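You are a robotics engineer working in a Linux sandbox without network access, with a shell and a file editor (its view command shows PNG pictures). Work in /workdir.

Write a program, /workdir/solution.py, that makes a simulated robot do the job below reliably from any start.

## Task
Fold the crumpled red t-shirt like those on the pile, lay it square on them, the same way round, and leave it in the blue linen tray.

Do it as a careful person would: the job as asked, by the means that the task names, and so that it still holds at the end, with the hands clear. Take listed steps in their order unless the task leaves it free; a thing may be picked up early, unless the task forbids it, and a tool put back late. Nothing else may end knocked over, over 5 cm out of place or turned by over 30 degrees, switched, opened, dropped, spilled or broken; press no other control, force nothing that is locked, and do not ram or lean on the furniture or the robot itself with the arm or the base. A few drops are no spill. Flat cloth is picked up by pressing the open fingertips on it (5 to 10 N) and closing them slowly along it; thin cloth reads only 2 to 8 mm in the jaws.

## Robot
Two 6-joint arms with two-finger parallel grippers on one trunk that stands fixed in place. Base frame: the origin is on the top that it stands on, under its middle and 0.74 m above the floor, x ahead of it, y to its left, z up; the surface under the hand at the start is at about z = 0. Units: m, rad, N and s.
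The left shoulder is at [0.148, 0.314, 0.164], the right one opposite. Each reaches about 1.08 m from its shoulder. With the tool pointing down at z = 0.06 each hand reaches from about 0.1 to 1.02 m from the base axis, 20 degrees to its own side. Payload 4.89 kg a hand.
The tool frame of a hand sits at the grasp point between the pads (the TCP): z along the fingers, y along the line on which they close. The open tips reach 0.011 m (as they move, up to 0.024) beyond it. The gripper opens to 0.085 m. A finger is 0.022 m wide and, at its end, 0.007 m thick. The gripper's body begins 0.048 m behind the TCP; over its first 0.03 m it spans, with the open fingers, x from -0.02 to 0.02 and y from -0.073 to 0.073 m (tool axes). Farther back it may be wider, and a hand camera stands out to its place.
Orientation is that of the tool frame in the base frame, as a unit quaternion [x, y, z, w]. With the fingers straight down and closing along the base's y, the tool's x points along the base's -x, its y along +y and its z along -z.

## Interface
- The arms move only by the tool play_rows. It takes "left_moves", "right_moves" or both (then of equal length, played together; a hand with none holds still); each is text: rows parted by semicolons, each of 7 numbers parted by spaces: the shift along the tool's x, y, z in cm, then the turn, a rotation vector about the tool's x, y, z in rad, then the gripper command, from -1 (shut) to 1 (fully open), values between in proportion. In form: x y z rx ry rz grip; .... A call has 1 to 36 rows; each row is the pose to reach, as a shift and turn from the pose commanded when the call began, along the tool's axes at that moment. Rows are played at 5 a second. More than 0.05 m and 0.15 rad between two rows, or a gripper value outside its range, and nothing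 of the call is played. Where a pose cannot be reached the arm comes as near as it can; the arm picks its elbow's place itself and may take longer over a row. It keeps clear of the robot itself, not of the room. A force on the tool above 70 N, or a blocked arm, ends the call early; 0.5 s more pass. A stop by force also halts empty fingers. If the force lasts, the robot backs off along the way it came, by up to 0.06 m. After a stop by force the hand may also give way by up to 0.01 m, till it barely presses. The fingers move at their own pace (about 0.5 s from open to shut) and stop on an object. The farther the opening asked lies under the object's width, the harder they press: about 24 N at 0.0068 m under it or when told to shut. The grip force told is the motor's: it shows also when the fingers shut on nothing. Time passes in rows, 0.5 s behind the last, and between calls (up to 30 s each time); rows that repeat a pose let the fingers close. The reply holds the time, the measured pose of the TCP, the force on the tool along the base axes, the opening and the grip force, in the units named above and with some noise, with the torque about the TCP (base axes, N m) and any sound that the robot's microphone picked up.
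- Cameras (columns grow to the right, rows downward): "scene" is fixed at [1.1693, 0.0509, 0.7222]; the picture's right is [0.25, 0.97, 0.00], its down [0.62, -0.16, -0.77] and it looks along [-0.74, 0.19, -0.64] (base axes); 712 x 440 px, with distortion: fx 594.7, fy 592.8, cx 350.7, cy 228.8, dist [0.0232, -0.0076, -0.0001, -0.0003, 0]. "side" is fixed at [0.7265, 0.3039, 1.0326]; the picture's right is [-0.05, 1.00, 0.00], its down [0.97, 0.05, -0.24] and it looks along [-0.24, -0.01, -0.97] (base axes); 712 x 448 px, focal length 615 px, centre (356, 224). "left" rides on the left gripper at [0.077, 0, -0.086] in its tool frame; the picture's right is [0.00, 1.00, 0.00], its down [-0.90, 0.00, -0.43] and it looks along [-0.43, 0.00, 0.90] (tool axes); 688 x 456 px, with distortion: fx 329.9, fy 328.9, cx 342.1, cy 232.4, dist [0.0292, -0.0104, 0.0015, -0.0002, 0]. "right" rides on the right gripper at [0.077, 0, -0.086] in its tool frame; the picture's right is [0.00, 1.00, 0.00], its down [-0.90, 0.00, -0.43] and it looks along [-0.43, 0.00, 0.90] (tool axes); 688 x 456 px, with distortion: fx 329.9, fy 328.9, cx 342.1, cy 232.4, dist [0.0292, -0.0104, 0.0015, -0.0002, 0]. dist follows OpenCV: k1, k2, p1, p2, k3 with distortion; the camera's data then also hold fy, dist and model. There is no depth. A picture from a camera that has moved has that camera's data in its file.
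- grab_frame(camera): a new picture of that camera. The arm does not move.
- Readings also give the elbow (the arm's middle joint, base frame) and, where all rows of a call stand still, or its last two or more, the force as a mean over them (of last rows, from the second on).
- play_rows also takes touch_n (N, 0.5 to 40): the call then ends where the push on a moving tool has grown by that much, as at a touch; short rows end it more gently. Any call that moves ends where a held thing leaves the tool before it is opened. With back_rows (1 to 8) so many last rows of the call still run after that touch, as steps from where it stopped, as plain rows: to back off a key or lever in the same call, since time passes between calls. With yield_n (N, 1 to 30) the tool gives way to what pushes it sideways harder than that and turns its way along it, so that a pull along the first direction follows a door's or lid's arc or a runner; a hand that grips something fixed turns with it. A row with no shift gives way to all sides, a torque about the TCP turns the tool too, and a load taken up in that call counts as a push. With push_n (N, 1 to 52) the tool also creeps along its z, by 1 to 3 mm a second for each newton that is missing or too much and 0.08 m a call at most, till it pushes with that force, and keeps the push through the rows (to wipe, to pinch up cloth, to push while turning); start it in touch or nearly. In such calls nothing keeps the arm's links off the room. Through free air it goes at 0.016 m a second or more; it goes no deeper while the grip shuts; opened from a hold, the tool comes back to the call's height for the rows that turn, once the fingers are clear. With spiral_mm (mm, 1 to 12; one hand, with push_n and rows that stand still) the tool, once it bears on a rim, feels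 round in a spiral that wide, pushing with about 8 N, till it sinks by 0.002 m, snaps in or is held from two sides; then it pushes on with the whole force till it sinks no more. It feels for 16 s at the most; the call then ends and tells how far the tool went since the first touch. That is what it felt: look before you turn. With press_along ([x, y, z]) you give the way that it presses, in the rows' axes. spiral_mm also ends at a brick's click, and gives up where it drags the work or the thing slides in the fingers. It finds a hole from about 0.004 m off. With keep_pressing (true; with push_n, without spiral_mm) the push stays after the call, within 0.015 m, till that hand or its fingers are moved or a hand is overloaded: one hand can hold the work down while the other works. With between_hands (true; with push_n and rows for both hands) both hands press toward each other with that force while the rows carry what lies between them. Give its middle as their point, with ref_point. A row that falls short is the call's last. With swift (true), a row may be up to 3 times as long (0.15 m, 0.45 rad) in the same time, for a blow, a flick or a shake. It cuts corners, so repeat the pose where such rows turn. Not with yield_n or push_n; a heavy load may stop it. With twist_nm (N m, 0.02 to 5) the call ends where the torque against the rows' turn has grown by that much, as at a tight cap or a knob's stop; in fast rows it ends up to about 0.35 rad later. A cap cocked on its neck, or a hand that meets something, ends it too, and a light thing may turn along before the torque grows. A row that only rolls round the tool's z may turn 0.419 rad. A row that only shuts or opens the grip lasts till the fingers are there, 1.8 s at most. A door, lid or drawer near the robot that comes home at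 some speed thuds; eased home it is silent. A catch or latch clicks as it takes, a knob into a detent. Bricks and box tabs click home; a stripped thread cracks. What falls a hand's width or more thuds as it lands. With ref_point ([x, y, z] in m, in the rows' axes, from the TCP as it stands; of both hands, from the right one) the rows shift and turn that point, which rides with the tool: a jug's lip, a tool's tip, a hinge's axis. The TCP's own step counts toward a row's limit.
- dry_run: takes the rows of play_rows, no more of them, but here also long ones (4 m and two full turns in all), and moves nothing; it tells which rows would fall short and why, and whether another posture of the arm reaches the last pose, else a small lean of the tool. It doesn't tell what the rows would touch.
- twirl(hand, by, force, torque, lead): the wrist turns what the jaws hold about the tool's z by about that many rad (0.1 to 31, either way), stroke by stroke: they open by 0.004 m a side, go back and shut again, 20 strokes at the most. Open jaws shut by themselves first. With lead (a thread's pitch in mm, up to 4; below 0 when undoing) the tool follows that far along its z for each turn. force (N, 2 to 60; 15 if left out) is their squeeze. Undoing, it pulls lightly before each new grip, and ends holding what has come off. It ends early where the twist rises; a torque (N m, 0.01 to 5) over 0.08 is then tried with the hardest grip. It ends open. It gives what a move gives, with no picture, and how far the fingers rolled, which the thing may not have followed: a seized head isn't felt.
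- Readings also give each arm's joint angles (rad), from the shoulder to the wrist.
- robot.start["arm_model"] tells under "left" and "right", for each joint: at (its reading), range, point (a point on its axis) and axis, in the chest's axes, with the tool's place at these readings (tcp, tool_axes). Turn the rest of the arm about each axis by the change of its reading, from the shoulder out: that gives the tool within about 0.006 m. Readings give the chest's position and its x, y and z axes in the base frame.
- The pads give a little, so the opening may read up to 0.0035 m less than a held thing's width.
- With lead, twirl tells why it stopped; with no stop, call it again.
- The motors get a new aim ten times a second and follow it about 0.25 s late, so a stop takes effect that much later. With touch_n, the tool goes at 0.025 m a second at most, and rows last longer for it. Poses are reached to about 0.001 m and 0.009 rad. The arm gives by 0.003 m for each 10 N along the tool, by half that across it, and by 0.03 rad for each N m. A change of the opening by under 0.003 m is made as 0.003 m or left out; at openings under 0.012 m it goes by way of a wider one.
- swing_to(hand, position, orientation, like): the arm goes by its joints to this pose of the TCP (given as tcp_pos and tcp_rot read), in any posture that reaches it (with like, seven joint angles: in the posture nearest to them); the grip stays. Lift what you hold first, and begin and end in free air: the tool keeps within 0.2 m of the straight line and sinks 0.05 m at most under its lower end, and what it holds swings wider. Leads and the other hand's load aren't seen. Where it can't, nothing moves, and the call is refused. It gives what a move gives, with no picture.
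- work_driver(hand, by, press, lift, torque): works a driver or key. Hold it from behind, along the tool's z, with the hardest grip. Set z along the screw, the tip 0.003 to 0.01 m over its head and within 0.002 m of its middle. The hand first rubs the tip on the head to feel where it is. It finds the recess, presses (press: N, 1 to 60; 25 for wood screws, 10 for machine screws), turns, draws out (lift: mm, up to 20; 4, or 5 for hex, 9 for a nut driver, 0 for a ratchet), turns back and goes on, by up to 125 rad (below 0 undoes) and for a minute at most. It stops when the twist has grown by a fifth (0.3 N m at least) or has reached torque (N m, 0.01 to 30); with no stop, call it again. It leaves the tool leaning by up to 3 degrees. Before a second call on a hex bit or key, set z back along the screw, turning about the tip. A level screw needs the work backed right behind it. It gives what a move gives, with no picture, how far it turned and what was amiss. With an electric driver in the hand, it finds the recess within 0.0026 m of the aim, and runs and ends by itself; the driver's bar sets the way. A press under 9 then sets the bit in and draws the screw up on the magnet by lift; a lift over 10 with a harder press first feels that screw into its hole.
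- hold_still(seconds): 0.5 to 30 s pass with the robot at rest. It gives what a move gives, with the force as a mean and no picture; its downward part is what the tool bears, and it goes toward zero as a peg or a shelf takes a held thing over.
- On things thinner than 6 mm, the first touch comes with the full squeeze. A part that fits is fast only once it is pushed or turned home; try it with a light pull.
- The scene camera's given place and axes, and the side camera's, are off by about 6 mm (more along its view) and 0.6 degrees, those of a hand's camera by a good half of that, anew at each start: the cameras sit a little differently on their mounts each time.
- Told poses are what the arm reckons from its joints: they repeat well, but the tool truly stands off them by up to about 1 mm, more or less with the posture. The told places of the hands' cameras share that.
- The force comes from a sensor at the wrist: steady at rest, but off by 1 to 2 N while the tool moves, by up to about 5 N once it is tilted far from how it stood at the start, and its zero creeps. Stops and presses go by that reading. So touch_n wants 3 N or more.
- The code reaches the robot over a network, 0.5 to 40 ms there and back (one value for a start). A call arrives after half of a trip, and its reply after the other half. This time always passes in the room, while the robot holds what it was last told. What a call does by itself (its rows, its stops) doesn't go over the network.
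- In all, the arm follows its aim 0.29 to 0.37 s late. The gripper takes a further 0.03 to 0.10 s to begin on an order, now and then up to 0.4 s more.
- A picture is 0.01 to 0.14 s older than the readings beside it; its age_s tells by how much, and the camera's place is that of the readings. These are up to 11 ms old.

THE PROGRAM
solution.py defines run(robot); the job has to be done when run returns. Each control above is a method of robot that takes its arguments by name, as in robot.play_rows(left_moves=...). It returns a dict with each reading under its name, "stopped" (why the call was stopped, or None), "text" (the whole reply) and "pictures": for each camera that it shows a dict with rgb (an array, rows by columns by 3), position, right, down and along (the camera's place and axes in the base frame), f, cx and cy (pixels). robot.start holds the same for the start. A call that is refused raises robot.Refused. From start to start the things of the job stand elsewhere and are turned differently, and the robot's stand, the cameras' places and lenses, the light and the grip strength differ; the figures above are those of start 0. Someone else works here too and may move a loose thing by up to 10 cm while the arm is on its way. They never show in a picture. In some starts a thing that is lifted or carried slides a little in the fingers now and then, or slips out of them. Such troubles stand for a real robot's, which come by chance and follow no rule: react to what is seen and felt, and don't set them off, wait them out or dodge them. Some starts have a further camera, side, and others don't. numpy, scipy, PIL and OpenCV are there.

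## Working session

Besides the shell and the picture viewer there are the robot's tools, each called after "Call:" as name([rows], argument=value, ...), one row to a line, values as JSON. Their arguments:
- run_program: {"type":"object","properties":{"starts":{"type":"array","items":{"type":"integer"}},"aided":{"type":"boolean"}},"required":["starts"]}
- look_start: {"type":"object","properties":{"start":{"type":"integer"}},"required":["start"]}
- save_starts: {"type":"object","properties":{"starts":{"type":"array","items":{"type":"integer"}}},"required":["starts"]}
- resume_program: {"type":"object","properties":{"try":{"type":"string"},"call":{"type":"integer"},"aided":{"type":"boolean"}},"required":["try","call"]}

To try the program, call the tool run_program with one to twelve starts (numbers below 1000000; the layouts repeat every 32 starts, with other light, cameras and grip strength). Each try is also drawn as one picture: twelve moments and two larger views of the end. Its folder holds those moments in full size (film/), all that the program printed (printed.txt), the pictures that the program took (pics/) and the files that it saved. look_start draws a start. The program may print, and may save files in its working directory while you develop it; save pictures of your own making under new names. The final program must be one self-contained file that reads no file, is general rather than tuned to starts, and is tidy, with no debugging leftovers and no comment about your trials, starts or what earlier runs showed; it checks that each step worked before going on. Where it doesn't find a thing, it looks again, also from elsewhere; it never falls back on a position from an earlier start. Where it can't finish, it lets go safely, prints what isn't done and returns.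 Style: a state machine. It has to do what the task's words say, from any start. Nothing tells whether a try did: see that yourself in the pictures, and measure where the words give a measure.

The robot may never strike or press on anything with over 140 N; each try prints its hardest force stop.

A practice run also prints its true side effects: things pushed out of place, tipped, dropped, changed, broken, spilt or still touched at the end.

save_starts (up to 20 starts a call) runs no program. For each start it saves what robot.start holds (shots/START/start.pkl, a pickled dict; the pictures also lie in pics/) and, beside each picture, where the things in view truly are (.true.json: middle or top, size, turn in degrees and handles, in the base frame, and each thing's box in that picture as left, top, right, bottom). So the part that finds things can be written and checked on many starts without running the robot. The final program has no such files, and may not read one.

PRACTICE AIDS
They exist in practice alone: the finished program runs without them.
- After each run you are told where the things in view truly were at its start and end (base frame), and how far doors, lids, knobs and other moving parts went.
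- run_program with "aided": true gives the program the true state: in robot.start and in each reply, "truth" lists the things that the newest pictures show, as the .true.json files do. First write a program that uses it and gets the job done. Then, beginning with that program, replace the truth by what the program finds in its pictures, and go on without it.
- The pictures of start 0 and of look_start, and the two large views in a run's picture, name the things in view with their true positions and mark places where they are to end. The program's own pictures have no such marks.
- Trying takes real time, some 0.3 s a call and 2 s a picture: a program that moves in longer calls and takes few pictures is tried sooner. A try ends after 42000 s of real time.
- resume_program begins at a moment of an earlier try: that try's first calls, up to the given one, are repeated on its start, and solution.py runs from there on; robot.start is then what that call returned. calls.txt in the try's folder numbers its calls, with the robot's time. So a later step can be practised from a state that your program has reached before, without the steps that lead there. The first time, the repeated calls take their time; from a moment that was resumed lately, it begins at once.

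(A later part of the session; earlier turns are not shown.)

View /workdir/view/o.jpg

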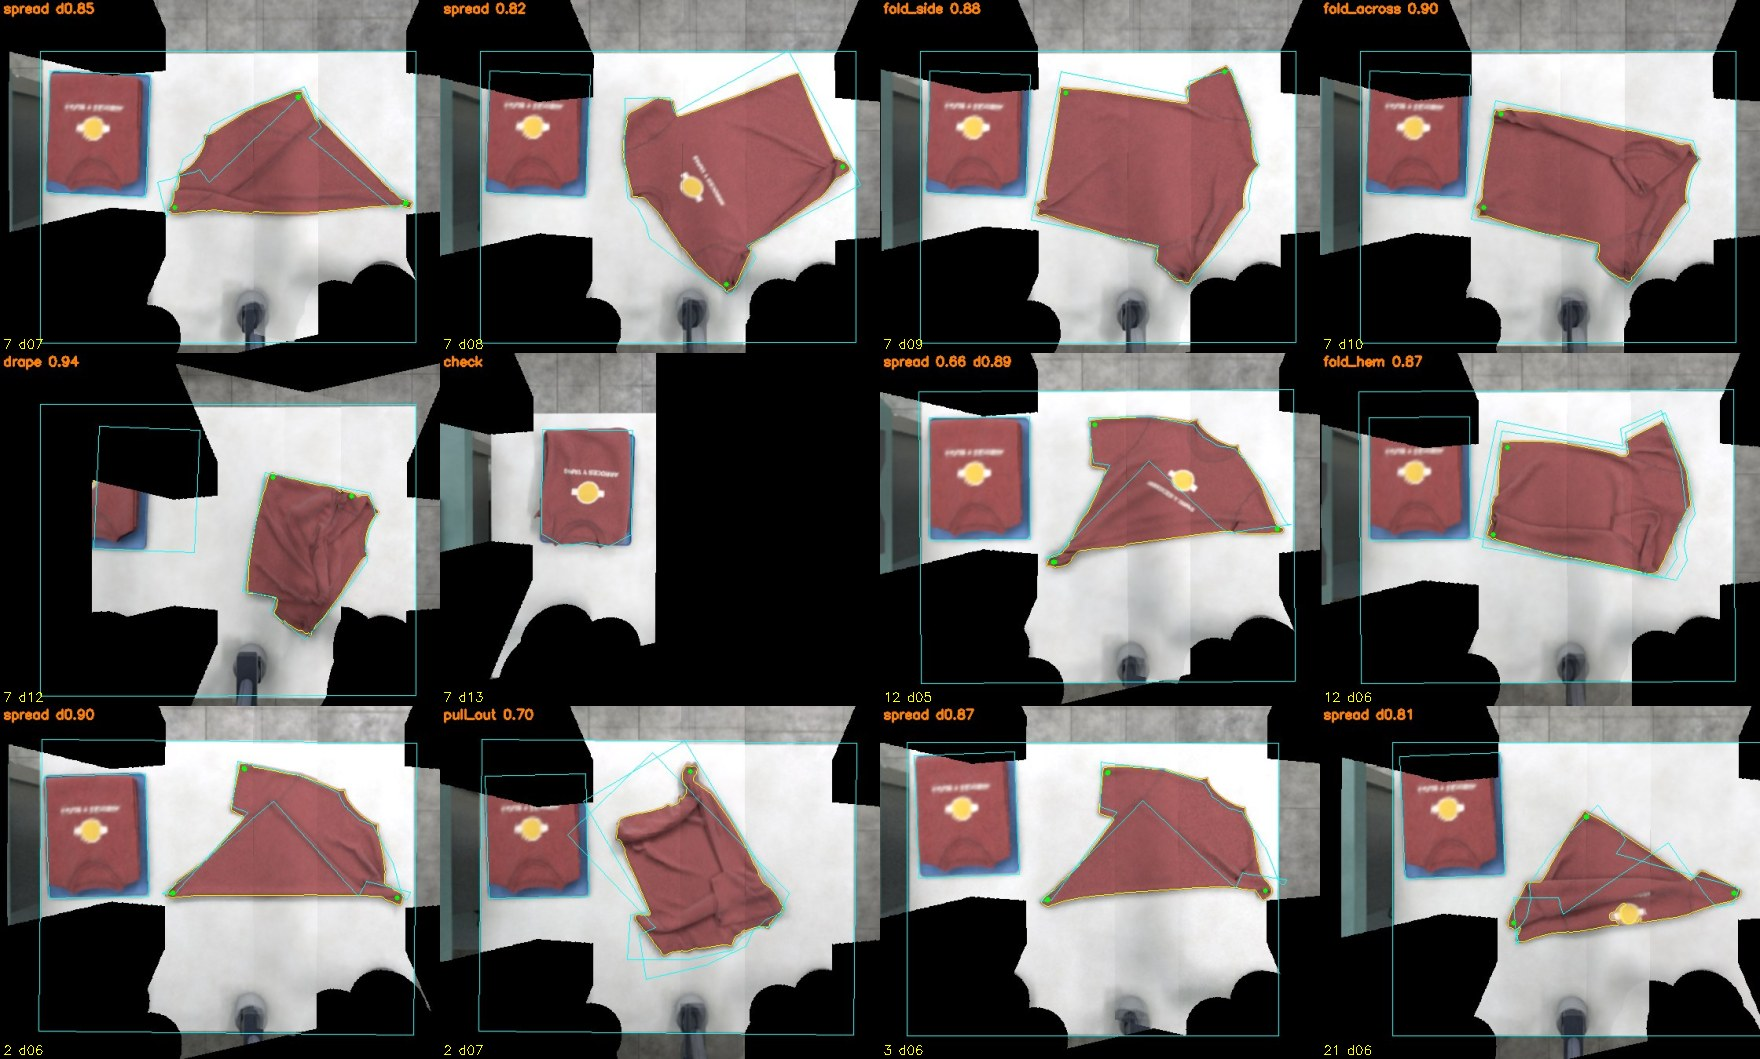

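```bash
cd /workdir; ls src_v1; grep -n "def " src_v1/c_job.py; sed -n '/def folding_goal/,/def fetch_tray/p' src_v1/c_job.py
```

```text
a_arms.py
b_eyes.py
c_job.py
dev.py
20:def ramp(value, easy, limit):
25:def reach_effort(hand, point, height=0.0):
32:def effort(left, right, heights=(0.0, 0.0)):
38:def either_way(*pairs):
43:def mirrored(point, axis, at):
49:def folded_outline(side, hem):
56:def half_folded(side):
61:def hem_places(side):
65:def edge_places(side):
69:def fold_effort(shirt, side, room, dock):
86:def drape_effort(dock):
92:def drape_hands(dock):
97:def held_places(layout, back, height, slope):
105:def placements(layout, room, goal):
107:    def kept(frames, cost):
130:def trail_lines(hand, room):
144:def flat_layout(corners):
151:def rough_layouts(span):
159:def pair_step(speed, left, right, grip=SHUT, leans=ANY_LEAN, pause=0.0):
165:def lifted(points, height):
169:def descent(points, height=0.003):
175:def spaced(middle, angle, span, height):
179:def swing(points, target, heights):
188:def lay_steps(points, layout, frame):
202:def arc_steps(points, targets, rise, height):
213:def drape_steps(points, collar_hand, side, pile, beyond):
221:    def over(across, height):
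232:def push_ways(tray, axis, distance):
242:    def at(speed, ahead, height, turn):
253:def camera_aim(place, target, yaw):
261:def rest_aim(hand):
270:    def __init__(self, robot):
283:    def look(self, targets, height, keep=()):
298:    def look_around(self, centre, height=0.68, spread=0.17):
302:    def see_cloth(self, height=0.68, spread=0.17):
318:    def see_tray(self):
330:    def first_way(self, ways, **options):
344:    def plan_turn(self, places, targets, rise, height):
353:    def plan_side_fold(self, side):
360:    def plan_cross_fold(self, places, fold):
364:    def plan_drape(self, grasps, side, pile, beyond):
370:    def can_fold(self, side):
386:    def pinch_and_carry(self, approach, carry):
392:    def stretch(self, limit):
400:    def lay(self, options):
415:    def folding_goal(self, frames):
418:    def open_goal(self, frames):
424:    def move_tray(self, target):
446:    def survey(self):
466:    def make_room(self):
481:    def assess(self):
498:    def pull_out(self):
520:    def trail(self):
538:    def take_far_end(self):
563:    def lay_open(self):
565:        def goal(frames):
575:    def spread(self):
614:    def fold_side(self):
619:    def fold_across(self):
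635:    def measure(self):
650:    def fetch_tray(self):
655:    def drape(self):
660:    def check(self):
665:    def finish(self):
672:    def recover(self):
691:def run(robot):
    def folding_goal(self, frames):
        return np.minimum(*[fold_effort(frames, side, self.room, self.dock) for side in (-1, 1)])

    def open_goal(self, frames):
        """The cost of a place where the shirt is only spread: its corners should lie where hands can take them."""
        sides = [[frames.world(grasp_place((kind, side))) for kind in ("hem", "sleeve")] for side in (1, -1)]
        return 6 + sum(np.minimum(effort(*pair) + sum(ramp(self.room.free(p), 0.05, 0.015) for p in pair), 4)
                       for pair in sides)

    def move_tray(self, target):
        """Pushes the tray with the left hand's fingertips until its middle is at a place."""
        for _ in range(5):
            views = self.see_tray()
            tray = self.room.tray
            error = tray.local(target)
            if np.abs(error).max() < 0.022:
                return views
            axis = int(np.abs(error).argmax())
            approach, sink, push = self.first_way(push_ways(tray, axis, error[axis]), period=2 * PI,
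                                                  room=self.room.for_pushing())
            self.arms.follow(approach)
            if self.arms.follow(sink, touch_n=6):
                self.arms.go(Step(SLOW, {"left": self.arms.here("left", self.arms.backward("left", 0.12))}),
                             room=self.room.for_pushing())
                continue
            self.arms.follow(push)
            self.room.tray = tray.moved(np.eye(2)[axis] * error[axis])
        raise Trouble("the tray does not go where it is pushed")

    # ------------------------------------------------------------ states

    def survey(self):
        """Finds the table, the tray and the pile."""
        views = self.look_around(np.array([0.45, 0.05]), 0.72, 0.24)
        try:
            self.room.tray = find_tray(views)[0]
        except Trouble:
            views += self.look_around(np.array([0.3, 0.3])) + self.look_around(np.array([0.6, -0.2]))
            self.room.tray = find_tray(views)[0]
        above = self.see_tray()
        self.pile = find_pile(above, self.room.tray)
        self.room.tray = self.home = Frame(self.room.tray.origin, wrap(2 * self.room.tray.angle, 2 * self.pile.angle) / 2)
        self.room.table, self.room.table_half = find_table(views + above, self.home)
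        docks = [self.home.moved([0, -shift]) for shift in np.arange(0, 0.4, 0.02)]
        self.dock = next((dock for dock in docks if drape_effort(dock) < 1), docks[-1])
        try:
            self.expected = Cloth(views + above, self.room).centre
        except Trouble:
            pass
        return self.make_room

    def make_room(self):
        """Pushes the tray back if the table is too small to fold the shirt beside it."""
        tray, choices = self.room.tray, []
        layout = flat_layout({"left": ("hem", -1), "right": ("sleeve", -1)})
        for back in (0, 0.3, 0.35, 0.4):
            self.room.tray = self.home.moved([-back, 0])
            if not back or self.room.on_table(self.room.tray.world([-0.1, 0])) > 0:
                found = placements(layout, self.room, self.folding_goal)
                choices.append((found[0][0] + 10 * back if found else 99 - back, back))
        self.room.tray = tray
        self.parking = self.home.world([-min(choices)[1], 0])
        if length(tray.origin - self.parking) > 0.05:
            self.move_tray(self.parking)
        return self.assess

    def assess(self):
        """Looks how the shirt lies and chooses what to do with it."""
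        cloth = self.see_cloth()
        laid, self.laid = self.laid, None
        self.shirt, likeness = cloth.match(OUTLINE, np.arange(12) * PI / 6) if cloth.area > 0.2 else (None, 0)
        if likeness > (0.8 if laid is None or self.holds[-1] == "diagonal" else 0.7):
            self.corners = {name: cloth.grasp_near(self.shirt.world(place), self.shirt.angle + way, 0.12)
                            for name, (place, way) in CORNERS.items()}
            flat = likeness > 0.87 and cloth.shortfall(self.shirt, BODY[np.abs(BODY[:, 1]) < SIDE_FOLD]) < 0.025
            if flat and not cloth.face_up:
                for self.side in sorted((-1, 1), key=lambda side: fold_effort(self.shirt, side, self.room, self.dock)):
                    if self.can_fold(self.side):
                        return self.fold_side
        else:
            self.corners = cloth.as_laid(laid) if laid is not None else {}
        return self.spread if len(self.corners) > 1 else self.pull_out

    def pull_out(self):
        """Pinches a tip of the heap and lifts it."""
        if self.cloth.area < 0.12:
            self.see_cloth(0.5, 0.13)
        tips = [(self.cloth.grasp_near(tip, way, 0.01), way) for tip, way in self.cloth.tips()]
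        tips = [(place, way) for place, way in tips if self.room.free(place) > 0.01]
        for (place, way), hand in itertools.product(tips[self.misses % 3:] + tips, HANDS):
            down = [Step(speed, {hand: Aim([*place, z], way, AJAR, BOTH_TIPS_DOWN)})
                    for speed, z in [(FAST, 0.15), (0.25, 0.03), (0.08, 0.003)]]
            down[0].aims[OTHER[hand]] = rest_aim(OTHER[hand])
            rise = [Step(CARRY, {hand: Aim([*(place + self.cloth.centre) / 2, 0.3], way, SHUT)})]
            try:
                approach, rise = self.arms.plan(down, rise, twists=(0, -0.5, 0.5, -1, 1))[1]
            except NoWay:
                continue
            self.arms.follow(approach)
            self.arms.pinch([hand])
            self.holder, self.trailings = hand, 0
            self.arms.follow(rise)
            return self.trail
        raise NoWay("no tip of the shirt is in reach")

    def trail(self):
        """Hangs the shirt from one hand and trails it on the table, so that its lowest corner ends farthest off."""
        arms, hand = self.arms, self.holder
        for line in trail_lines(hand, self.room):
            yaw = bearing(line.world([0.3, 0]) - BASES[hand][:2])
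            steps = [Step(CARRY, {hand: Aim([*line.world([x, 0]), z], yaw, SHUT)}, pause)
                     for x, z, pause in [(-0.08, 0.82, 0.6), (0.3, 0.52, 0), (0.6, 0.3, 0), (0.7, 0.27, 0)]]
            steps[0].aims[OTHER[hand]] = rest_aim(OTHER[hand])
            try:
                leg = arms.plan(steps, twists=(0, -0.8, 0.8, PI / 2), loose=[hand])[1][0]
            except NoWay:
                continue
            arms.follow(leg)
            self.line = line
            self.trailings += 1
            return self.take_far_end
        raise NoWay("there is no room to trail the shirt")

    def take_far_end(self):
        """Takes the trailing end with the free hand and stretches the shirt between the hands."""
        arms, line, hand = self.arms, self.line, OTHER[self.holder]
        cloth = Cloth(self.look({hand: line.world([0.16, 0])}, 0.6, keep=[self.holder]), self.room)
        tip = cloth.rim[(cloth.rim @ line.x).argmin()]
        if sample(cloth.clear, tip - 0.02 * line.x) < 0.5:
            raise Trouble("the shirt's far end is not in sight")
        held = {self.holder: arms.point(self.holder), hand: np.array([*cloth.grasp_near(tip, line.angle + PI, 0.01), 0])}
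        span = min(length(held["left"] - held["right"]) + 0.05, 0.74)
        hopeful = span > 0.6 or self.trailings > 2
        down = [Step(step.speed, {hand: step.aims[hand]}) for step in descent(held)]
        hang = swing(held, spaced(HANG_PLACE, PI / 2, span if hopeful else 0.3, 0), [(0.3, 0.38), (1, 0.62)])
        approach, hang = arms.plan(down, hang, twists=(0, -0.8, 0.8, PI / 2), loose=[self.holder])[1]
        arms.follow(approach)
        arms.pinch([hand])
        arms.follow(hang)
        if hopeful:
            self.span = self.stretch(0.82) - 0.025
            if self.span > DIAGONAL or self.trailings > 2:
                return self.lay_open
            arms.go(pair_step(CARRY, **spaced(HANG_PLACE, PI / 2, 0.3, 0.7)))
        arms.release([self.holder], rise=0)
        self.holder = hand
        return self.trail

    def lay_open(self):
        """Lays the shirt down from the two corners by which it is stretched."""
        def goal(frames):
            sides = [(frames.world([0, y * self.span / 2]), frames.world([-0.45, y * 0.12])) for y in (-1, 1)]
            return sum(3 * np.minimum(ramp(self.room.free(far), 0.05, -0.05) + either_way((end, far)) / 2, 2)
                       for end, far in sides)

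        self.holds.append("diagonal")
        self.lay([(cost, layout, frame) for layout in rough_layouts(self.span)
                  for cost, frame in placements(layout, self.room, goal)])
        return self.assess

    def spread(self):
        """Takes the shirt by the hem or by one side and draws it flat, on its face where it can be folded."""
        cloth, arms = self.cloth, self.arms
        places = {name: p for name, p in self.corners.items() if p is not None and self.room.free(p) > 0.008}
        options = []
        for names, mirror in itertools.product(itertools.permutations(places, 2), (1, -1)):
            (kind, side), (other_kind, other_side) = names
            hold = "side" if side == other_side else "hem" if kind == other_kind == "hem" else None
            points = dict(zip(HANDS, (places[name] for name in names)))
            cost = effort(**points) + 3 * self.holds[-2:].count(hold)
            if hold and cost < np.inf:
                layout = flat_layout({hand: (kind, side * mirror) for hand, (kind, side) in zip(HANDS, names)})
                found = placements(layout, self.room, self.folding_goal) if cloth.face_up == (mirror < 0) else []
                found = found or [(c + 10, f) for c, f in placements(layout, self.room, self.open_goal)]
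                options += [(cost + c + 0.1 * rank, hold, points, layout, found)
                            for rank, (c, _) in enumerate(found[:1])]
        for _, hold, points, layout, found in sorted(options, key=lambda option: option[0]):
            span = length(layout.ends["left"] - layout.ends["right"])
            hanging = spaced(HANG_PLACE, PI / 2, min(span, length(points["left"] - points["right"])) - 0.02, 0)
            hang = swing(points, hanging, [(0.3, 0.3), (1, layout.depth + 0.1)])
            for _, frame in found[:12:3]:
                try:
                    approach, hang, _ = arms.plan(descent(points), hang, lay_steps(hanging, layout, frame),
                                                  twists=(0, -0.7, 0.7, PI / 2))[1]
                except NoWay:
                    continue
                arms.follow(approach)
                arms.pinch(HANDS)
                arms.follow(hang)
                self.holds.append(hold)
                taut = self.stretch(span + 0.06)
                if taut < span:
                    middle = sum(layout.ends.values()) / 2
                    layout = layout._replace(ends={hand: middle + (end - middle) * (taut - 0.01) / span
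                                                   for hand, end in layout.ends.items()})
                self.lay([(cost, layout, frame) for cost, frame in found])
                return self.assess
        return self.pull_out

    def fold_side(self):
        """Folds one sleeve and side in over the back."""
        self.pinch_and_carry(*self.plan_side_fold(self.side))
        return self.fold_across

    def fold_across(self):
        """Brings the hem up to the shoulders."""
        cloth, side = self.see_cloth(), self.side
        self.shirt, likeness = cloth.match(folded_outline(side, 0), [self.shirt.angle])
        if likeness < 0.88:
            raise Trouble("the side is not folded in neatly")
        shirt = self.shirt
        top = 0.55 + max(cloth.edge(shirt, (0.55, y), (1, 0)) for y in (-0.065, 0.065))
        edge = side * cloth.edge(shirt, (0.05, 0), (0, side))
        places = []
        for y in (edge - side * INSET, hem_places(side)[1, 1]):
            places.append(np.array([0.12 - cloth.edge(shirt, (0.12, y), (-1, 0)) + INSET, y]))
        self.pinch_and_carry(*self.plan_cross_fold(places, top - 2 * PILE_HALF[0]))
        self.expected = shirt.world([0.49, -side * 0.08])
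        return self.measure

    def measure(self):
        """Checks the half folded shirt and finds the ends of its folded side."""
        cloth, side = self.see_cloth(0.55, 0.13), self.side
        self.shirt, likeness = cloth.match(folded_outline(side, CROSS_FOLD), [self.shirt.angle])
        shirt = self.shirt
        top = 0.55 + max(cloth.edge(shirt, (0.55, y), (1, 0)) for y in (-0.065, 0.065))
        folds = [0.45 - cloth.edge(shirt, (0.45, y), (-1, 0)) for y in (side * 0.1, -side * 0.1)]
        if likeness < 0.8:
            raise Trouble("the hem is not folded up neatly")
        ends = [top - 0.085, folds[0] + 0.018]
        widths = [cloth.edge(shirt, (x, 0), (0, side)) for x in (ends[0], ends[1] + 0.02)]
        self.grasps = [shirt.world([x, side * (width - 0.012)]) for x, width in zip(ends, widths)]
        self.beyond = top - ends[0] - (ends[1] - np.mean(folds))
        return self.fetch_tray

    def fetch_tray(self):
```

```bash
cd /workdir; cat sim/world.py sim/go.py sim/many.sh; wc -l sim/cloth.py
```

```text
"""Stand-in for the robot and the room, on the quick cloth model."""
import sys, os, json, pickle, math, glob, time, numpy as np, cv2
from scipy.spatial.transform import Rotation as Rot, Slerp
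import cloth as C
from cloth import X,V,W,PIN,PT,NOC,UV,tri,K,BOX,CNT,CYL,FH
ns={}; exec(open('/workdir/exp/base.py').read(),ns); arm,apart,tipf=ns['arm'],ns['apart'],ns['tip']
H=('left','right'); CAM=np.array([[0,1,0],[-0.9027,0,-0.4303],[-0.4303,0,0.9027]]).T
RED=(150,72,74)
def texture(front):
    t=np.zeros((700,760,3),np.uint8); t[:]=RED; P=lambda x,y:(int(380+x*1000),int(y*1000))
    if front:
        cv2.rectangle(t,P(-.055,.455),P(.055,.475),(215,220,205),-1); cv2.circle(t,P(0,.465),38,(215,220,205),-1); cv2.circle(t,P(0,.465),32,(215,190,75),-1)
        for x in np.arange(-.092,.09,.0125): cv2.rectangle(t,P(x,.394),P(x+.007,.41),(200,190,180),-1)
        cv2.ellipse(t,P(0,.65),(73,90),0,180,360,(125,60,62),3)
    for s in(-1,1): cv2.line(t,P(s*.242,.412),P(s*.2,.618),(115,62,64),2)
    return t
TEX=[texture(0),texture(1)]
def boxtris(c,ax,h,n=1):
    out=[]; g=np.linspace(-1,1,n+1)
    for a in range(3):
        b,d=(a+1)%3,(a+2)%3
        for s in(-1,1):
            p=lambda i,j:c+ax[a]*h[a]*s+ax[b]*h[b]*g[i]+ax[d]*h[d]*g[j]
            for i in range(n):
                for j in range(n): out+=[[p(i,j),p(i+1,j),p(i+1,j+1)],[p(i,j),p(i+1,j+1),p(i,j+1)]]
    return np.array(out)
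def axes(a): return np.array([[math.cos(a),math.sin(a),0],[-math.sin(a),math.cos(a),0],[0,0,1]])
class World:
    class Refused(Exception): pass
    def __init__(s,st,out=None,slip=0.0):
        s.rg=rg=np.random.default_rng(st); s.st=st; s.out=out; s.slip=slip; s.notes=[]; s.frames=[]; s.t=0.0; s.npic=0; s.asleep=0
        base=pickle.load(open(f'/workdir/shots/{st%32}/start.pkl','rb'))
        th=sum([json.load(open(g))['things'] for g in glob.glob(f'/workdir/shots/{st%32}/pics/*.true.json')],[])
        p=max([x for x in th if x['name']=='folded staff t-shirt'],key=lambda x:x['centre'][2]); heap=[x for x in th if x['name']=='red staff t-shirt'][0]['centre']
        s.pile=np.array(p['centre'][:2]+[0.]); s.pa=axes(math.radians(p['yaw']-90)); A=s.ta=axes(-math.pi/4 if p['yaw']<70 else 0.)
        u,w,_=A@s.pile; far=u+rg.uniform(0.215,0.27); far=max(far,0.79) if p['yaw']>70 else far; left=w+rg.uniform(0.175,0.19)
        s.boxes=[(A[0]*(far-0.465)+A[1]*(left-0.59)+[0,0,-0.02],A,np.array([0.465,0.59,0.02]),(222,230,220),14),(s.pile+[0,0,0.0045],s.pa,np.array([0.195,0.16,0.0045]),(85,120,170),3),
                 (s.pile+s.pa[0]*0.015+[0,0,0.025],s.pa,np.array([0.171,0.143,0.018]),RED,3),(np.array([0,0,-0.84]),np.eye(3),np.array([3,3,0.1]),(130,135,128),16),
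                 (A[0]*(far-0.275-0.6)+A[1]*(left+0.35)+[0,0,0.1],A,np.array([0.6,0.35,0.02]),(100,140,130),8)]
        for k,(c,ax,h,_,_) in enumerate(s.boxes): BOX[k,0,:3]=c; BOX[k,1:3,:3]=ax[:2]; BOX[k,3,:3]=h
        CNT[3]=len(s.boxes); CYL[:3]=[[0.06,0.42,0.24,0.075],[0.06,-0.42,0.24,0.075],[0,0,0.3,0.035]]
        T=[boxtris(c,ax,h,n) for c,ax,h,_,n in s.boxes]; s.col=np.vstack([np.tile(b[3],(len(t),1)) for b,t in zip(s.boxes,T)]); s.static=np.vstack(T)
        o=np.array([[-.143,.303],[.143,.303],[.143,.64],[.073,.675],[0,.66],[-.073,.675],[-.143,.64]]); s.puv=np.array([[[0,.45],o[k],o[(k+1)%7]] for k in range(7)])
        s.ptri=s.pile+(0.489-s.puv[...,1:])*s.pa[0]+s.puv[...,:1]*s.pa[1]+[0,0,0.0435]
        s.cams={k:{a:b for a,b in v.items() if a!='rgb'}|{'shape':v['rgb'].shape[:2]} for k,v in base['pictures'].items()}
        s.err={k:(rg.normal(0,0.002 if k in H else 0.0035,3),Rot.from_rotvec(rg.normal(0,0.0035 if k in H else 0.006,3))) for k in s.cams}
        s.gain=rg.uniform(0.7,1.1)*rg.uniform(0.94,1.06,3)
        s.p={h:np.array(base[h+'_tcp_pos'],float) for h in H}; s.R={h:Rot.from_quat(base[h+'_tcp_rot']) for h in H}
        s.gap={h:0.085 for h in H}; s.g={h:1.0 for h in H}; s.hold={h:None for h in H}; s.F={h:np.zeros(3) for h in H}; s.base=base; s.home=s.pile.copy()
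        s.crumple(heap); s.start=dict(base,**s.reply(None)); s.start['pictures']={c:s.picture(c) for c in s.cams}
    def crumple(s,at):
        f=f'/workdir/sim/heaps/{s.st}.npy'; rg=s.rg; PIN[:]=-1; W[:]=1; NOC[:]=0; V[:]=0; C.XR[:]=9
        if os.path.exists(f): X[:]=np.load(f); return
        rg=np.random.default_rng(s.st+999); a=rg.uniform(0,6.28); q=(UV-[0,0.34])@axes(a)[:2,:2]; n=CNT[3]; keep=BOX[0].copy(); BOX[0,3,:2]=5; CNT[3]=1; cy=CYL.copy(); CYL[:]=9
        X[:,0]=0.5+0.03*np.sin(q[:,0]*14+a); X[:,1]=q[:,0]*0.95; X[:,2]=q[:,1]+0.5; i=np.argmin(np.linalg.norm(q-[rg.uniform(-.15,.15),rg.uniform(.1,.3)],axis=1)); PIN[i]=2; W[i]=0; PT[i]=X[i]
        d=C.PAR[2]; C.PAR[2]=5
        for k in range(120): K['step'](10)
        for k in range(400):
            PT[i,2]-=0.004; PT[i,:2]+=0.002*np.array([math.cos(k*0.06+a),math.sin(k*0.05)]); K['step'](10)
            if PT[i,2]<0.13: break
        PIN[:]=-1; W[:]=1
        for k in range(100): K['step'](10)
        X[:,:2]+=np.array(at[:2])-(X[:,:2].min(0)+X[:,:2].max(0))/2; C.PAR[2]=d; CNT[3]=n; BOX[0]=keep; CYL[:]=cy; V[:]=0
        for k in range(60): K['step'](10)
        os.makedirs('/workdir/sim/heaps',exist_ok=True); np.save(f,X)
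    def note(s,m):
        if not s.notes or s.notes[-1][1][:14]!=m[:14]: s.notes.append((round(s.t,1),m))
    def render(s,pos,M,f,cx,cy,shape,own=None):
        if getattr(s,'dirty',0): s.static=np.vstack([boxtris(c,ax,h,n) for c,ax,h,_,n in s.boxes]); s.dirty=False
        h,w=shape; parts=[X[tri,:3],s.ptri,s.static]; col=[np.tile(RED,(len(tri)+7,1)),s.col]
        ang=np.linspace(0,2*math.pi,9); ring=np.cos(ang)[:,None]*M[:,0]+np.sin(ang)[:,None]*M[:,1]
        for k in (H if own!='none' else ()):
            S=arm(k,s.p[k],s.R[k])[0][:-3]; S=S[:-9] if own==k else S
            T=np.array([[[q[:3],q[:3]+ring[j]*q[3],q[:3]+ring[j+1]*q[3]] for j in range(8)] for q in S]).reshape(-1,3,3); parts.append(T); col.append(np.tile((150,155,155),(len(T),1)))
            A=s.R[k].as_matrix().T; tp=tipf(s.gap[k]/0.0425-1)
            for sg in(-1,1):
                for c,hh in(([0,sg*(s.gap[k]/2+0.0035),tp-0.019],[0.011,0.0035,0.019]),([0,sg*(s.gap[k]/2+0.012),tp-0.045],[0.012,0.009,0.02])):
                    parts.append(boxtris(s.p[k]+np.array(c)@A,A,hh)); col.append(np.tile((35,36,36),(12,1)))
        parts.append(boxtris(np.array([-0.03,0,0.4]),np.eye(3),[0.015,0.015,0.4],3)); col.append(np.tile((60,65,80),(108,1)))
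        T=np.vstack(parts); col=np.vstack(col).astype('f4'); q=(T-pos)@M; z=np.where(q[...,2]>0.012,1/np.maximum(q[...,2],1e-6),-1); n=len(T)
        C.RT[:n,:,0]=np.clip(q[...,0]*z*f+cx,-1e5,1e5); C.RT[:n,:,1]=np.clip(q[...,1]*z*f+cy,-1e5,1e5); C.RT[:n,:,2]=z; C.ZB[:]=0; C.ID[:]=n-1; K['raster'](n,w,h)
        I=C.ID[:h,:w]; B=C.BA[:h,:w,:3]; N=np.cross(T[:,1]-T[:,0],T[:,2]-T[:,0]); N/=np.linalg.norm(N,axis=1)[:,None]+1e-12; face=(N*(pos-T[:,0])).sum(1)>0; N[~face]*=-1
        im=col[I]; m=I<len(tri)+7; uv=(np.vstack([UV[tri],s.puv])[I[m]]*B[m][...,None]).sum(1); face[len(tri):]=True
        r,c=np.clip((uv[:,1]*1000).astype(int),0,699),np.clip((uv[:,0]*1000+380).astype(int),0,759)
        im[m]=np.where(face[I[m]][:,None],TEX[1][r,c],TEX[0][r,c]); im*=(0.68+0.32*N@[0.2,0.15,0.97])[I][...,None]
        d=1/np.maximum(C.ZB[:h,:w],0.2); im*=(1-np.clip((d-cv2.GaussianBlur(d,(0,0),3))*40,0,0.3))[...,None]
        return im
    def picture(s,c):
        k=dict(s.cams[c]); shape=k.pop('shape')
        if c in H: M=s.R[c].as_matrix()@CAM; pos=s.p[c]+s.R[c].apply([0.077,0,-0.086])
        else: M=np.array([k['right'],k['down'],k['along']]).T; pos=np.array(k['position'])
        k.update(position=pos.tolist(),right=M[:,0].tolist(),down=M[:,1].tolist(),along=M[:,2].tolist(),fy=k['f'],dist=np.zeros(5))
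        e,r=s.err[c]; im=s.render(pos+M@e,M@r.as_matrix(),k['f'],k['cx'],k['cy'],shape,c)
        k['rgb']=np.clip(cv2.GaussianBlur(im*s.gain,(0,0),0.7)+s.rg.normal(0,2,im.shape),0,255).astype(np.uint8); return k
    def film(s,tag=''):
        if s.out is None: return
        t=np.array([0.45,0.08,0.15]); pos=t+s.ta[0]*1.1+s.ta[1]*-0.55+[0,0,1.0]; al=(t-pos)/np.linalg.norm(t-pos); rt=np.cross(al,[0,0,1]); rt/=np.linalg.norm(rt)
        im=s.render(pos,np.stack([rt,np.cross(al,rt),al],1),400,175,135,(250,350)).clip(0,255).astype(np.uint8)
        cv2.putText(im,f'{s.t:.1f} {tag}',(3,12),0,0.42,(255,255,0),1); s.frames.append(im)
    def top(s,c=None,f=560):
        c=np.array([0.45,0.08,0]) if c is None else c
        im=s.render(c+[0,0,1.6],np.array([[0,-1,0],[-1,0,0],[0,0,-1.]]).T,f,175,125,(250,350),'none').clip(0,255).astype(np.uint8)
        return im
    def grab_frame(s,camera):
        if camera not in s.cams: raise s.Refused('no such camera')
        s.npic+=1; return {'pictures':{camera:s.picture(camera)},'stopped':None}
    def reply(s,stop,text=''):
        o={'stopped':stop,'text':text,'clock':round(s.t,1),'pictures':{}}
        for h in H:
            o[h+'_tcp_pos']=s.p[h].round(4).tolist(); o[h+'_tcp_rot']=s.R[h].as_quat().round(4).tolist(); o[h+'_force']=(s.F[h]+s.rg.normal(0,0.4,3)).round(1).tolist(); o[h+'_finger_gap']=round(s.gap[h],4)
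        return o
    def ground(s,p):
        for c,ax,h,_,_ in s.boxes[2::-1]:
            if (np.abs(ax[:2]@(p-c))<h[:2]).all(): return c[2]+h[2]
        return -0.74
    def drop(s,h):
        m=PIN==H.index(h); PIN[m]=-1; W[m]=1; s.hold[h]=None; s.free=s.t
    def shove(s):
        for h in H:
            tp=tipf(s.gap[h]/0.0425-1); t=s.p[h]+s.R[h].apply([0,0,tp])
            if t[2]<0.009 and s.gap[h]>0.07:
                q=s.pa[:2]@(t-s.pile); e=np.array([0.206,0.171])-np.abs(q)
                if (e>0).all():
                    a=e.argmin(); d=-np.sign(q[a])*e[a]*s.pa[a]
                    if e[a]>0.012: s.note('HIT tray from above'); continue
                    on=(np.abs((X[:,:3]-s.pile)@s.pa[:2].T)<[0.2,0.165]).all(1)&(X[:,2]>0.008)
                    if on.mean()>0.7: on[:]=True
                    X[on,:3]+=d; s.pile=s.pile+d; s.ptri=s.ptri+d; s.dirty=True
                    for k in(1,2): s.boxes[k]=(s.boxes[k][0]+d,*s.boxes[k][1:]); BOX[k,0,:3]+=d
    def tick(s,ms=20):
        s.t+=ms/1000; lost=False; s.shove()
        for k,h in enumerate(H):
            want=(s.g[h]+1)*0.0425; old=s.gap[h]; s.gap[h]=float(np.clip(want,old-0.17*ms/1000,old+0.17*ms/1000)); tp=tipf(s.gap[h]/0.0425-1); M=s.R[h].as_matrix()
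            if s.hold[h] is None and s.gap[h]<old-1e-5 and want<0.004 and old>0.012:
                q=(X[:,:3]-s.p[h])@M; m=np.flatnonzero((np.abs(q[:,0])<0.017)&(np.abs(q[:,1])<old/2+0.006)&(q[:,2]>-0.03)&(q[:,2]<tp+0.009)&(PIN<0))
                if len(m):
                    a=q[m].copy(); b=a.copy(); b[:,1]*=0.08; b[:,2]=np.minimum(a[:,2]+0.024-tp,0.024)-np.clip(old/2-np.abs(a[:,1]),0,1)*0.9-0.002
                    s.hold[h]=(m,a,b,old); PIN[m]=k; W[m]=0
            if s.hold[h] is not None:
                m,a,b,g0=s.hold[h]; s.gap[h]=max(s.gap[h],0.003)
                if s.gap[h]>old+1e-5 and s.gap[h]>0.012: s.drop(h)
                elif np.linalg.norm(s.F[h])>25 and s.p[h][2]>0.1 or (s.p[h][2]>0.15 and s.rg.random()<s.slip*ms/1000): s.drop(h); lost=True; s.note(f'slip {h} {np.linalg.norm(s.F[h]):.0f} N')
                else:
                    f=min(1,(g0-s.gap[h])/(g0-0.003)); PT[m,:3]=(a+(b-a)*f)@M.T+s.p[h]; PT[m,2]=np.maximum(PT[m,2],s.ground(s.p[h])+0.002)
        P=X[PIN>=0,:3]; NOC[:]=0
        if len(P): NOC[:]=np.linalg.norm(X[:,None,:3]-P[None],axis=2).min(1)<0.012
        moving=len(P) and np.abs(PT[PIN>=0]-X[PIN>=0]).max()>2e-5
        s.asleep=0 if moving or np.sort(np.abs(V).max(1))[-8]>0.012 or getattr(s,'free',0)>s.t-0.3 else s.asleep+1
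        if s.asleep<10:
            FH[:]=0; K['step'](ms); s.busy=getattr(s,'busy',0)+ms/1000
            for k,h in enumerate(H): s.F[h]+=0.3*(-FH[k,:3]*(0.16/C.N)/C.DT/(ms/1000)*-1-s.F[h])
        return lost
    def check(s,h,p,R):
        S,sl,q=arm(h,p,R)
        if sl<0 or abs(q['q6'])>3.05 or q['q3']>2.86 or q['s5']<0.17 or q['r']<0.15: s.note(f"unreach {h} {np.round(p,2)} {sl:.3f} "+' '.join(f'{a}={b:.2f}' for a,b in q.items()))
        body=S[S[:,3]>0.029][8:]
        for i,(c,ax,hh,_,_) in enumerate(s.boxes):
            d=(np.linalg.norm(np.maximum(np.abs((body[:,:3]-c)@ax.T)-hh,0),axis=1)-body[:,3]).min()
            if d<0: s.note(f'HIT box{i} {h} {d:.3f} at {np.round(p,2)}')
        d=np.hypot(S[:,0]+0.1*S[:,2],S[:,1])-S[:,3]-0.03
        if d.min()<0: s.note(f'HIT mast {h} {d.min():.3f}')
        t=p+R.apply([0,0,0.022])
        if t[2]<s.ground(t)-0.008 and s.g[h]<0.9: s.note(f'HIT tips {h} {t[2]-s.ground(t):.3f}')
        return S
    def hold_still(s,seconds):
        for k in range(int(seconds/0.02)): s.tick()
        return s.reply(None)
    def play_rows(s,left_moves=None,right_moves=None,swift=False,touch_n=None,push_n=None,**kw):
        path={}
        if push_n:
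            for h,m in zip(H,(left_moves,right_moves)):
                if m: z=s.R[h].apply([0,0,1]); t=s.p[h]+0.022*z; s.p[h]=s.p[h]+z*(s.ground(t)+0.001-t[2])/z[2]
        for h,m in zip(H,(left_moves,right_moves)):
            if not m: continue
            r=np.array([[float(x) for x in l.split()] for l in m.split(';')]); P=np.vstack([s.p[h],s.p[h]+s.R[h].apply(r[:,:3]/100)]); R=s.R[h]*Rot.from_rotvec(np.vstack([[0,0,0],r[:,3:6]])); f=3 if swift else 1
            if len(r)>36 or np.linalg.norm(np.diff(P,axis=0),axis=1).max()>0.05*f or (R[:-1].inv()*R[1:]).magnitude().max()>0.15*f or np.abs(r[:,6]).max()>1: raise s.Refused('rows')
            path[h]=(P,R,r[:,6]); n=len(r)
        for k in range(1,n+1):
            d=apart(*[s.check(h,*((path[h][0][k],path[h][1][k]) if h in path else (s.p[h],s.R[h]))) for h in H])
            if d<0: s.note(f'HIT arms {d:.3f}')
        dur=np.full(n,0.2)
        if touch_n: dur=np.maximum(dur,np.max([np.linalg.norm(np.diff(P,axis=0),axis=1) for P,_,_ in path.values()],0)/0.025)
        ts=np.r_[0,np.cumsum(dur)]; sl={h:Slerp(ts,path[h][1]) for h in path}; end=ts[-1]; t=0; stop=None; F0={h:s.F[h].copy() for h in H}; kern=np.linspace(0.1,0.46,10)
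        while t<end+0.5:
            t+=0.02; tt=np.clip(t-kern,0,end)
            for h,(P,R,g) in path.items():
                s.p[h]=np.array([np.interp(tt,ts,P[:,j]).mean() for j in range(3)]); s.R[h]=sl[h](tt.mean().clip(0,ts[-1]))
                s.g[h]=g[min(n-1,max(0,int(np.searchsorted(ts,min(max(t-0.08,0),end)))-1))]
            if s.tick() and not stop: stop='the held thing left the tool'; end=min(end,t)
            if touch_n and not stop and any(np.linalg.norm(s.F[h]-F0[h])>touch_n for h in path): stop='touch'; end=min(end,t)
            if s.out and s.t-getattr(s,'shot',-9)>getattr(s,'every',2.0): s.shot=s.t; s.film(getattr(s,'tag',''))
        return s.reply(stop)
    def verdict(s):
        q=(X[:,:3]-s.pile)@s.pa.T; lo,hi=q.min(0),q.max(0); e=np.r_[-0.186-lo[0],hi[0]-0.186,-0.143-lo[1],hi[1]-0.143]*100
        m=np.zeros((500,500),np.uint8)
        for t in (q[tri,:2]*500+250).round().astype('i4'): cv2.fillConvexPoly(m,t,1)
        fill=m.sum()/250000/np.prod((hi-lo)[:2]); neck=q[np.argmin(np.linalg.norm(UV-[0,0.632],axis=1))]
        d=np.argmin(np.linalg.norm(UV[tri].mean(1)-[0,0.465],axis=1)); up=np.cross(q[tri[d,1]]-q[tri[d,0]],q[tri[d,2]]-q[tri[d,0]])[2]>0
        ok=np.abs(e).max()<2.5 and abs(e[0]+e[1])<2.5 and abs(e[2]+e[3])<2.5 and fill>0.87 and up and neck[0]<-0.14 and abs(neck[1])<0.03 and hi[2]<0.1
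        ok=ok and np.linalg.norm(s.pile-s.home)<0.05
        return ok,f"tray {np.linalg.norm(s.pile-s.home):.3f} edges(near far right left) {e.round(1)} fill {fill:.2f} neck {neck.round(3)} up {up} top {hi[2]:.3f}"
    def save(s,name,cols=5):
        f=s.frames+[np.zeros_like(s.frames[0])]*(-len(s.frames)%cols)
        cv2.imwrite(name,np.vstack([np.hstack(f[i:i+cols]) for i in range(0,len(f),cols)])[:,:,::-1],[1,85])
import sys,shutil,os,time; from world import *
st=int(sys.argv[1]); opt=eval('dict('+','.join(sys.argv[2:])+')'); d=f'/workdir/sim/out/{st}'; shutil.rmtree(d,ignore_errors=True); os.makedirs(d)
g={}; exec(compile(open('/workdir/devsol.py').read(),'/workdir/devsol.py','exec'),g); g['_Log'].dir=d; g['DEV'].update(opt)
w=World(st,out=1,slip=opt.get('slip',0))
if opt.get('flat'):
    x,y,a,f=opt['flat']; q=np.c_[UV[:,1]-0.34,UV[:,0]*f]@axes(math.radians(a))[:2,:2]; X[:,:2]=q+[x,y]; X[:,2]=0.003; V[:]=0
w.every=opt.get('every',5); t=time.time(); g['run'](w)
w.frames.append(w.top(w.pile,800)); w.save(d+'/film.jpg',6)
print(st,f'{time.time()-t:.0f}s t={w.t:.0f}',w.verdict(),w.notes[:5]); print('  ',' '.join(l.split('STATE')[1].strip() if 'STATE' in l else '['+l.split('TROUBLE')[1].strip()+']' for l in open(d+'/log.txt') if 'STATE' in l or 'TROUBLE' in l))
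#!/bin/sh
# many.sh "opts" starts...
cd /workdir/sim; o=$1; shift; export OMP_NUM_THREADS=1 OPENBLAS_NUM_THREADS=1
printf '%s\n' "$@" | xargs -P2 -I{} sh -c "python3 go.py {} $o > /tmp/o{} 2>&1"; for s in "$@"; do cut -c1-700 /tmp/o$s; done
191 sim/cloth.py
```

```bash
cd /workdir; ls src_F exp; head -12 src_F/a_arms.py; grep -n -A1 "    def " src_F/c_job.py | grep '"""' | head -50; ls runs/005_start0 runs/005_start7; head -c 1500 runs/005_start0/solution.py
```

```text
exp:
base.py
e1.py
e2.py
e3.py

src_F:
a_arms.py
b_eyes.py
c_job.py
dev.py
"""Fold the crumpled red t-shirt and lay it square on the pile in the linen tray.

The shirt is spread by holding it at two corners and drawing it over the table until it lies flat
on its face. One side is folded in and the hem is brought up to the shoulders. Lifted by the folded
side, it is then let down on the pile in a zigzag that tucks the other side under. Every state
begins with a look, and whatever goes wrong leads back to spreading.
"""
import copy
import itertools
import math
from collections import namedtuple

253-        """Views from above some targets, one for each hand named; the other hand rests or keeps still."""
272-        """Looks where the shirt is expected, and again from above what shows of it if that is not all."""
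288-        """Finds the tray and its pile from straight above."""
300-        """The cheapest of some ways to make a move, each given as legs of steps."""
314-        """Moves the hands apart until the cloth between them is taut; returns their distance."""
322-        """Takes the shirt, unless it is held, and lays it out by the cheapest option that the arms can serve."""
345-        """Pushes the tray with the left hand's fingertips until its middle is at a place."""
369-        """A doubled shirt should have each end of its fold, and the corner opposite, where the hands can take them."""
375-        """A shirt that is only spread should have the corners of a side where the hands can take them."""
381-        """A flat shirt should have one of some sides on the bare table, where the hands can take it."""
391-        """Places right of its own to which the tray could be pushed, and the cost of each beside some strips."""
400-        """A strip should lie on the table beside the docked tray, with its waist where the hands can take it."""
408-        """Finds the table, the tray and the pile."""
427-        """Looks how the shirt lies and chooses what to do with it."""
439-        """Pinches a tip of the heap and lifts it."""
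461-        """Hangs the shirt from one hand and trails it on the table, so that its lowest corner ends farthest off."""
479-        """Takes the trailing end with the free hand and stretches the shirt between the hands."""
504-        """Lays the shirt down from the two corners by which it is stretched."""
512-        """Takes the shirt by the hem or by one side and draws it flat, face up if that can be done."""
532-        """Lifts the flat shirt by the crease of one side and lets it down in a zigzag, with both sides under."""
554-        """Checks the strip and finds the ends of its waist."""
567-        """Brings the tray to where both hands can reach across it."""
573-        """Lifts the strip by its waist and lets it down on the pile, collar first, with the hem under."""
580-        """Looks whether the shirt lies square on the pile."""
585-        """Puts the tray back and takes the hands away."""
592-        """Puts down what the hands still hold and begins again with a look."""
runs/005_start0:
calls.txt
film.png
printed.txt
solution.py

runs/005_start7:
calls.txt
film.png
printed.txt
solution.py
import time, math, pickle, os
import numpy as np, cv2
from scipy.spatial.transform import Rotation as Rot, Slerp
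H=('left','right'); PI=math.pi
BASE={'left':np.array([0.06,0.42,0.164]),'right':np.array([0.06,-0.42,0.164])}
def down(yaw=0.0, lean=0.0, lean_dir=0.0):
    R=Rot.from_euler('z',yaw)*Rot.from_quat([0,1,0,0])
    ax=np.array([math.sin(lean_dir),-math.cos(lean_dir),0.0])
    return Rot.from_rotvec(ax*lean)*R
def arm(h,p,R):
    """spheres of the arm, stretch left, joint angles"""
    M=R.as_matrix(); z=M[:,2]; p=np.array(p,float); B=BASE[h]; W=p-0.242*z-B; r=max(math.hypot(W[0],W[1]),0.134)
    sg=1 if h=='right' else -1
    a=math.atan2(W[1],W[0])-sg*math.asin(0.1333/r)
    n=np.array([-math.sin(a),math.cos(a),0]); f=np.array([math.cos(a),math.sin(a),0]); up=np.array([0,0,1.])
    a5=np.cross(z,n); s5=np.linalg.norm(a5); a5/=s5+1e-9
    J=W-0.0997*a5-sg*0.1333*n; d=np.linalg.norm(J); dd=min(max(d,0.05),0.817)
    q3=math.acos(np.clip((dd*dd-0.425**2-0.3922**2)/(2*0.425*0.3922),-1,1))
    q2=math.atan2(J@f,J[2])-math.atan2(0.3922*math.sin(q3),0.425+0.3922*math.cos(q3))
    E=0.425*(math.sin(q2)*f+math.cos(q2)*up); o=sg*n
    q6=math.atan2(M[:,1]@a5,-M[:,0]@a5)*(1 if h=='right' else -1)
    segs=[(-0.1*up,0.02*up,0.075),(0*up,0.15*o,0.07),(0.138*o,E+0.138*o,0.06),(E+0.14*o,E-0.01*o,0.065),(E,J,0.048),(J-0.02*o,J+0.13*o,0.048),
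          (J+0.133*o-0.02*a5,W,0.045),(W-0.02*z,W+0.15*z,0.046)]
    S=[np.c_[np.linspace(A,C,max(2,int(np.linalg.norm(C-A)/0.035)+1))+B,np.ful
```

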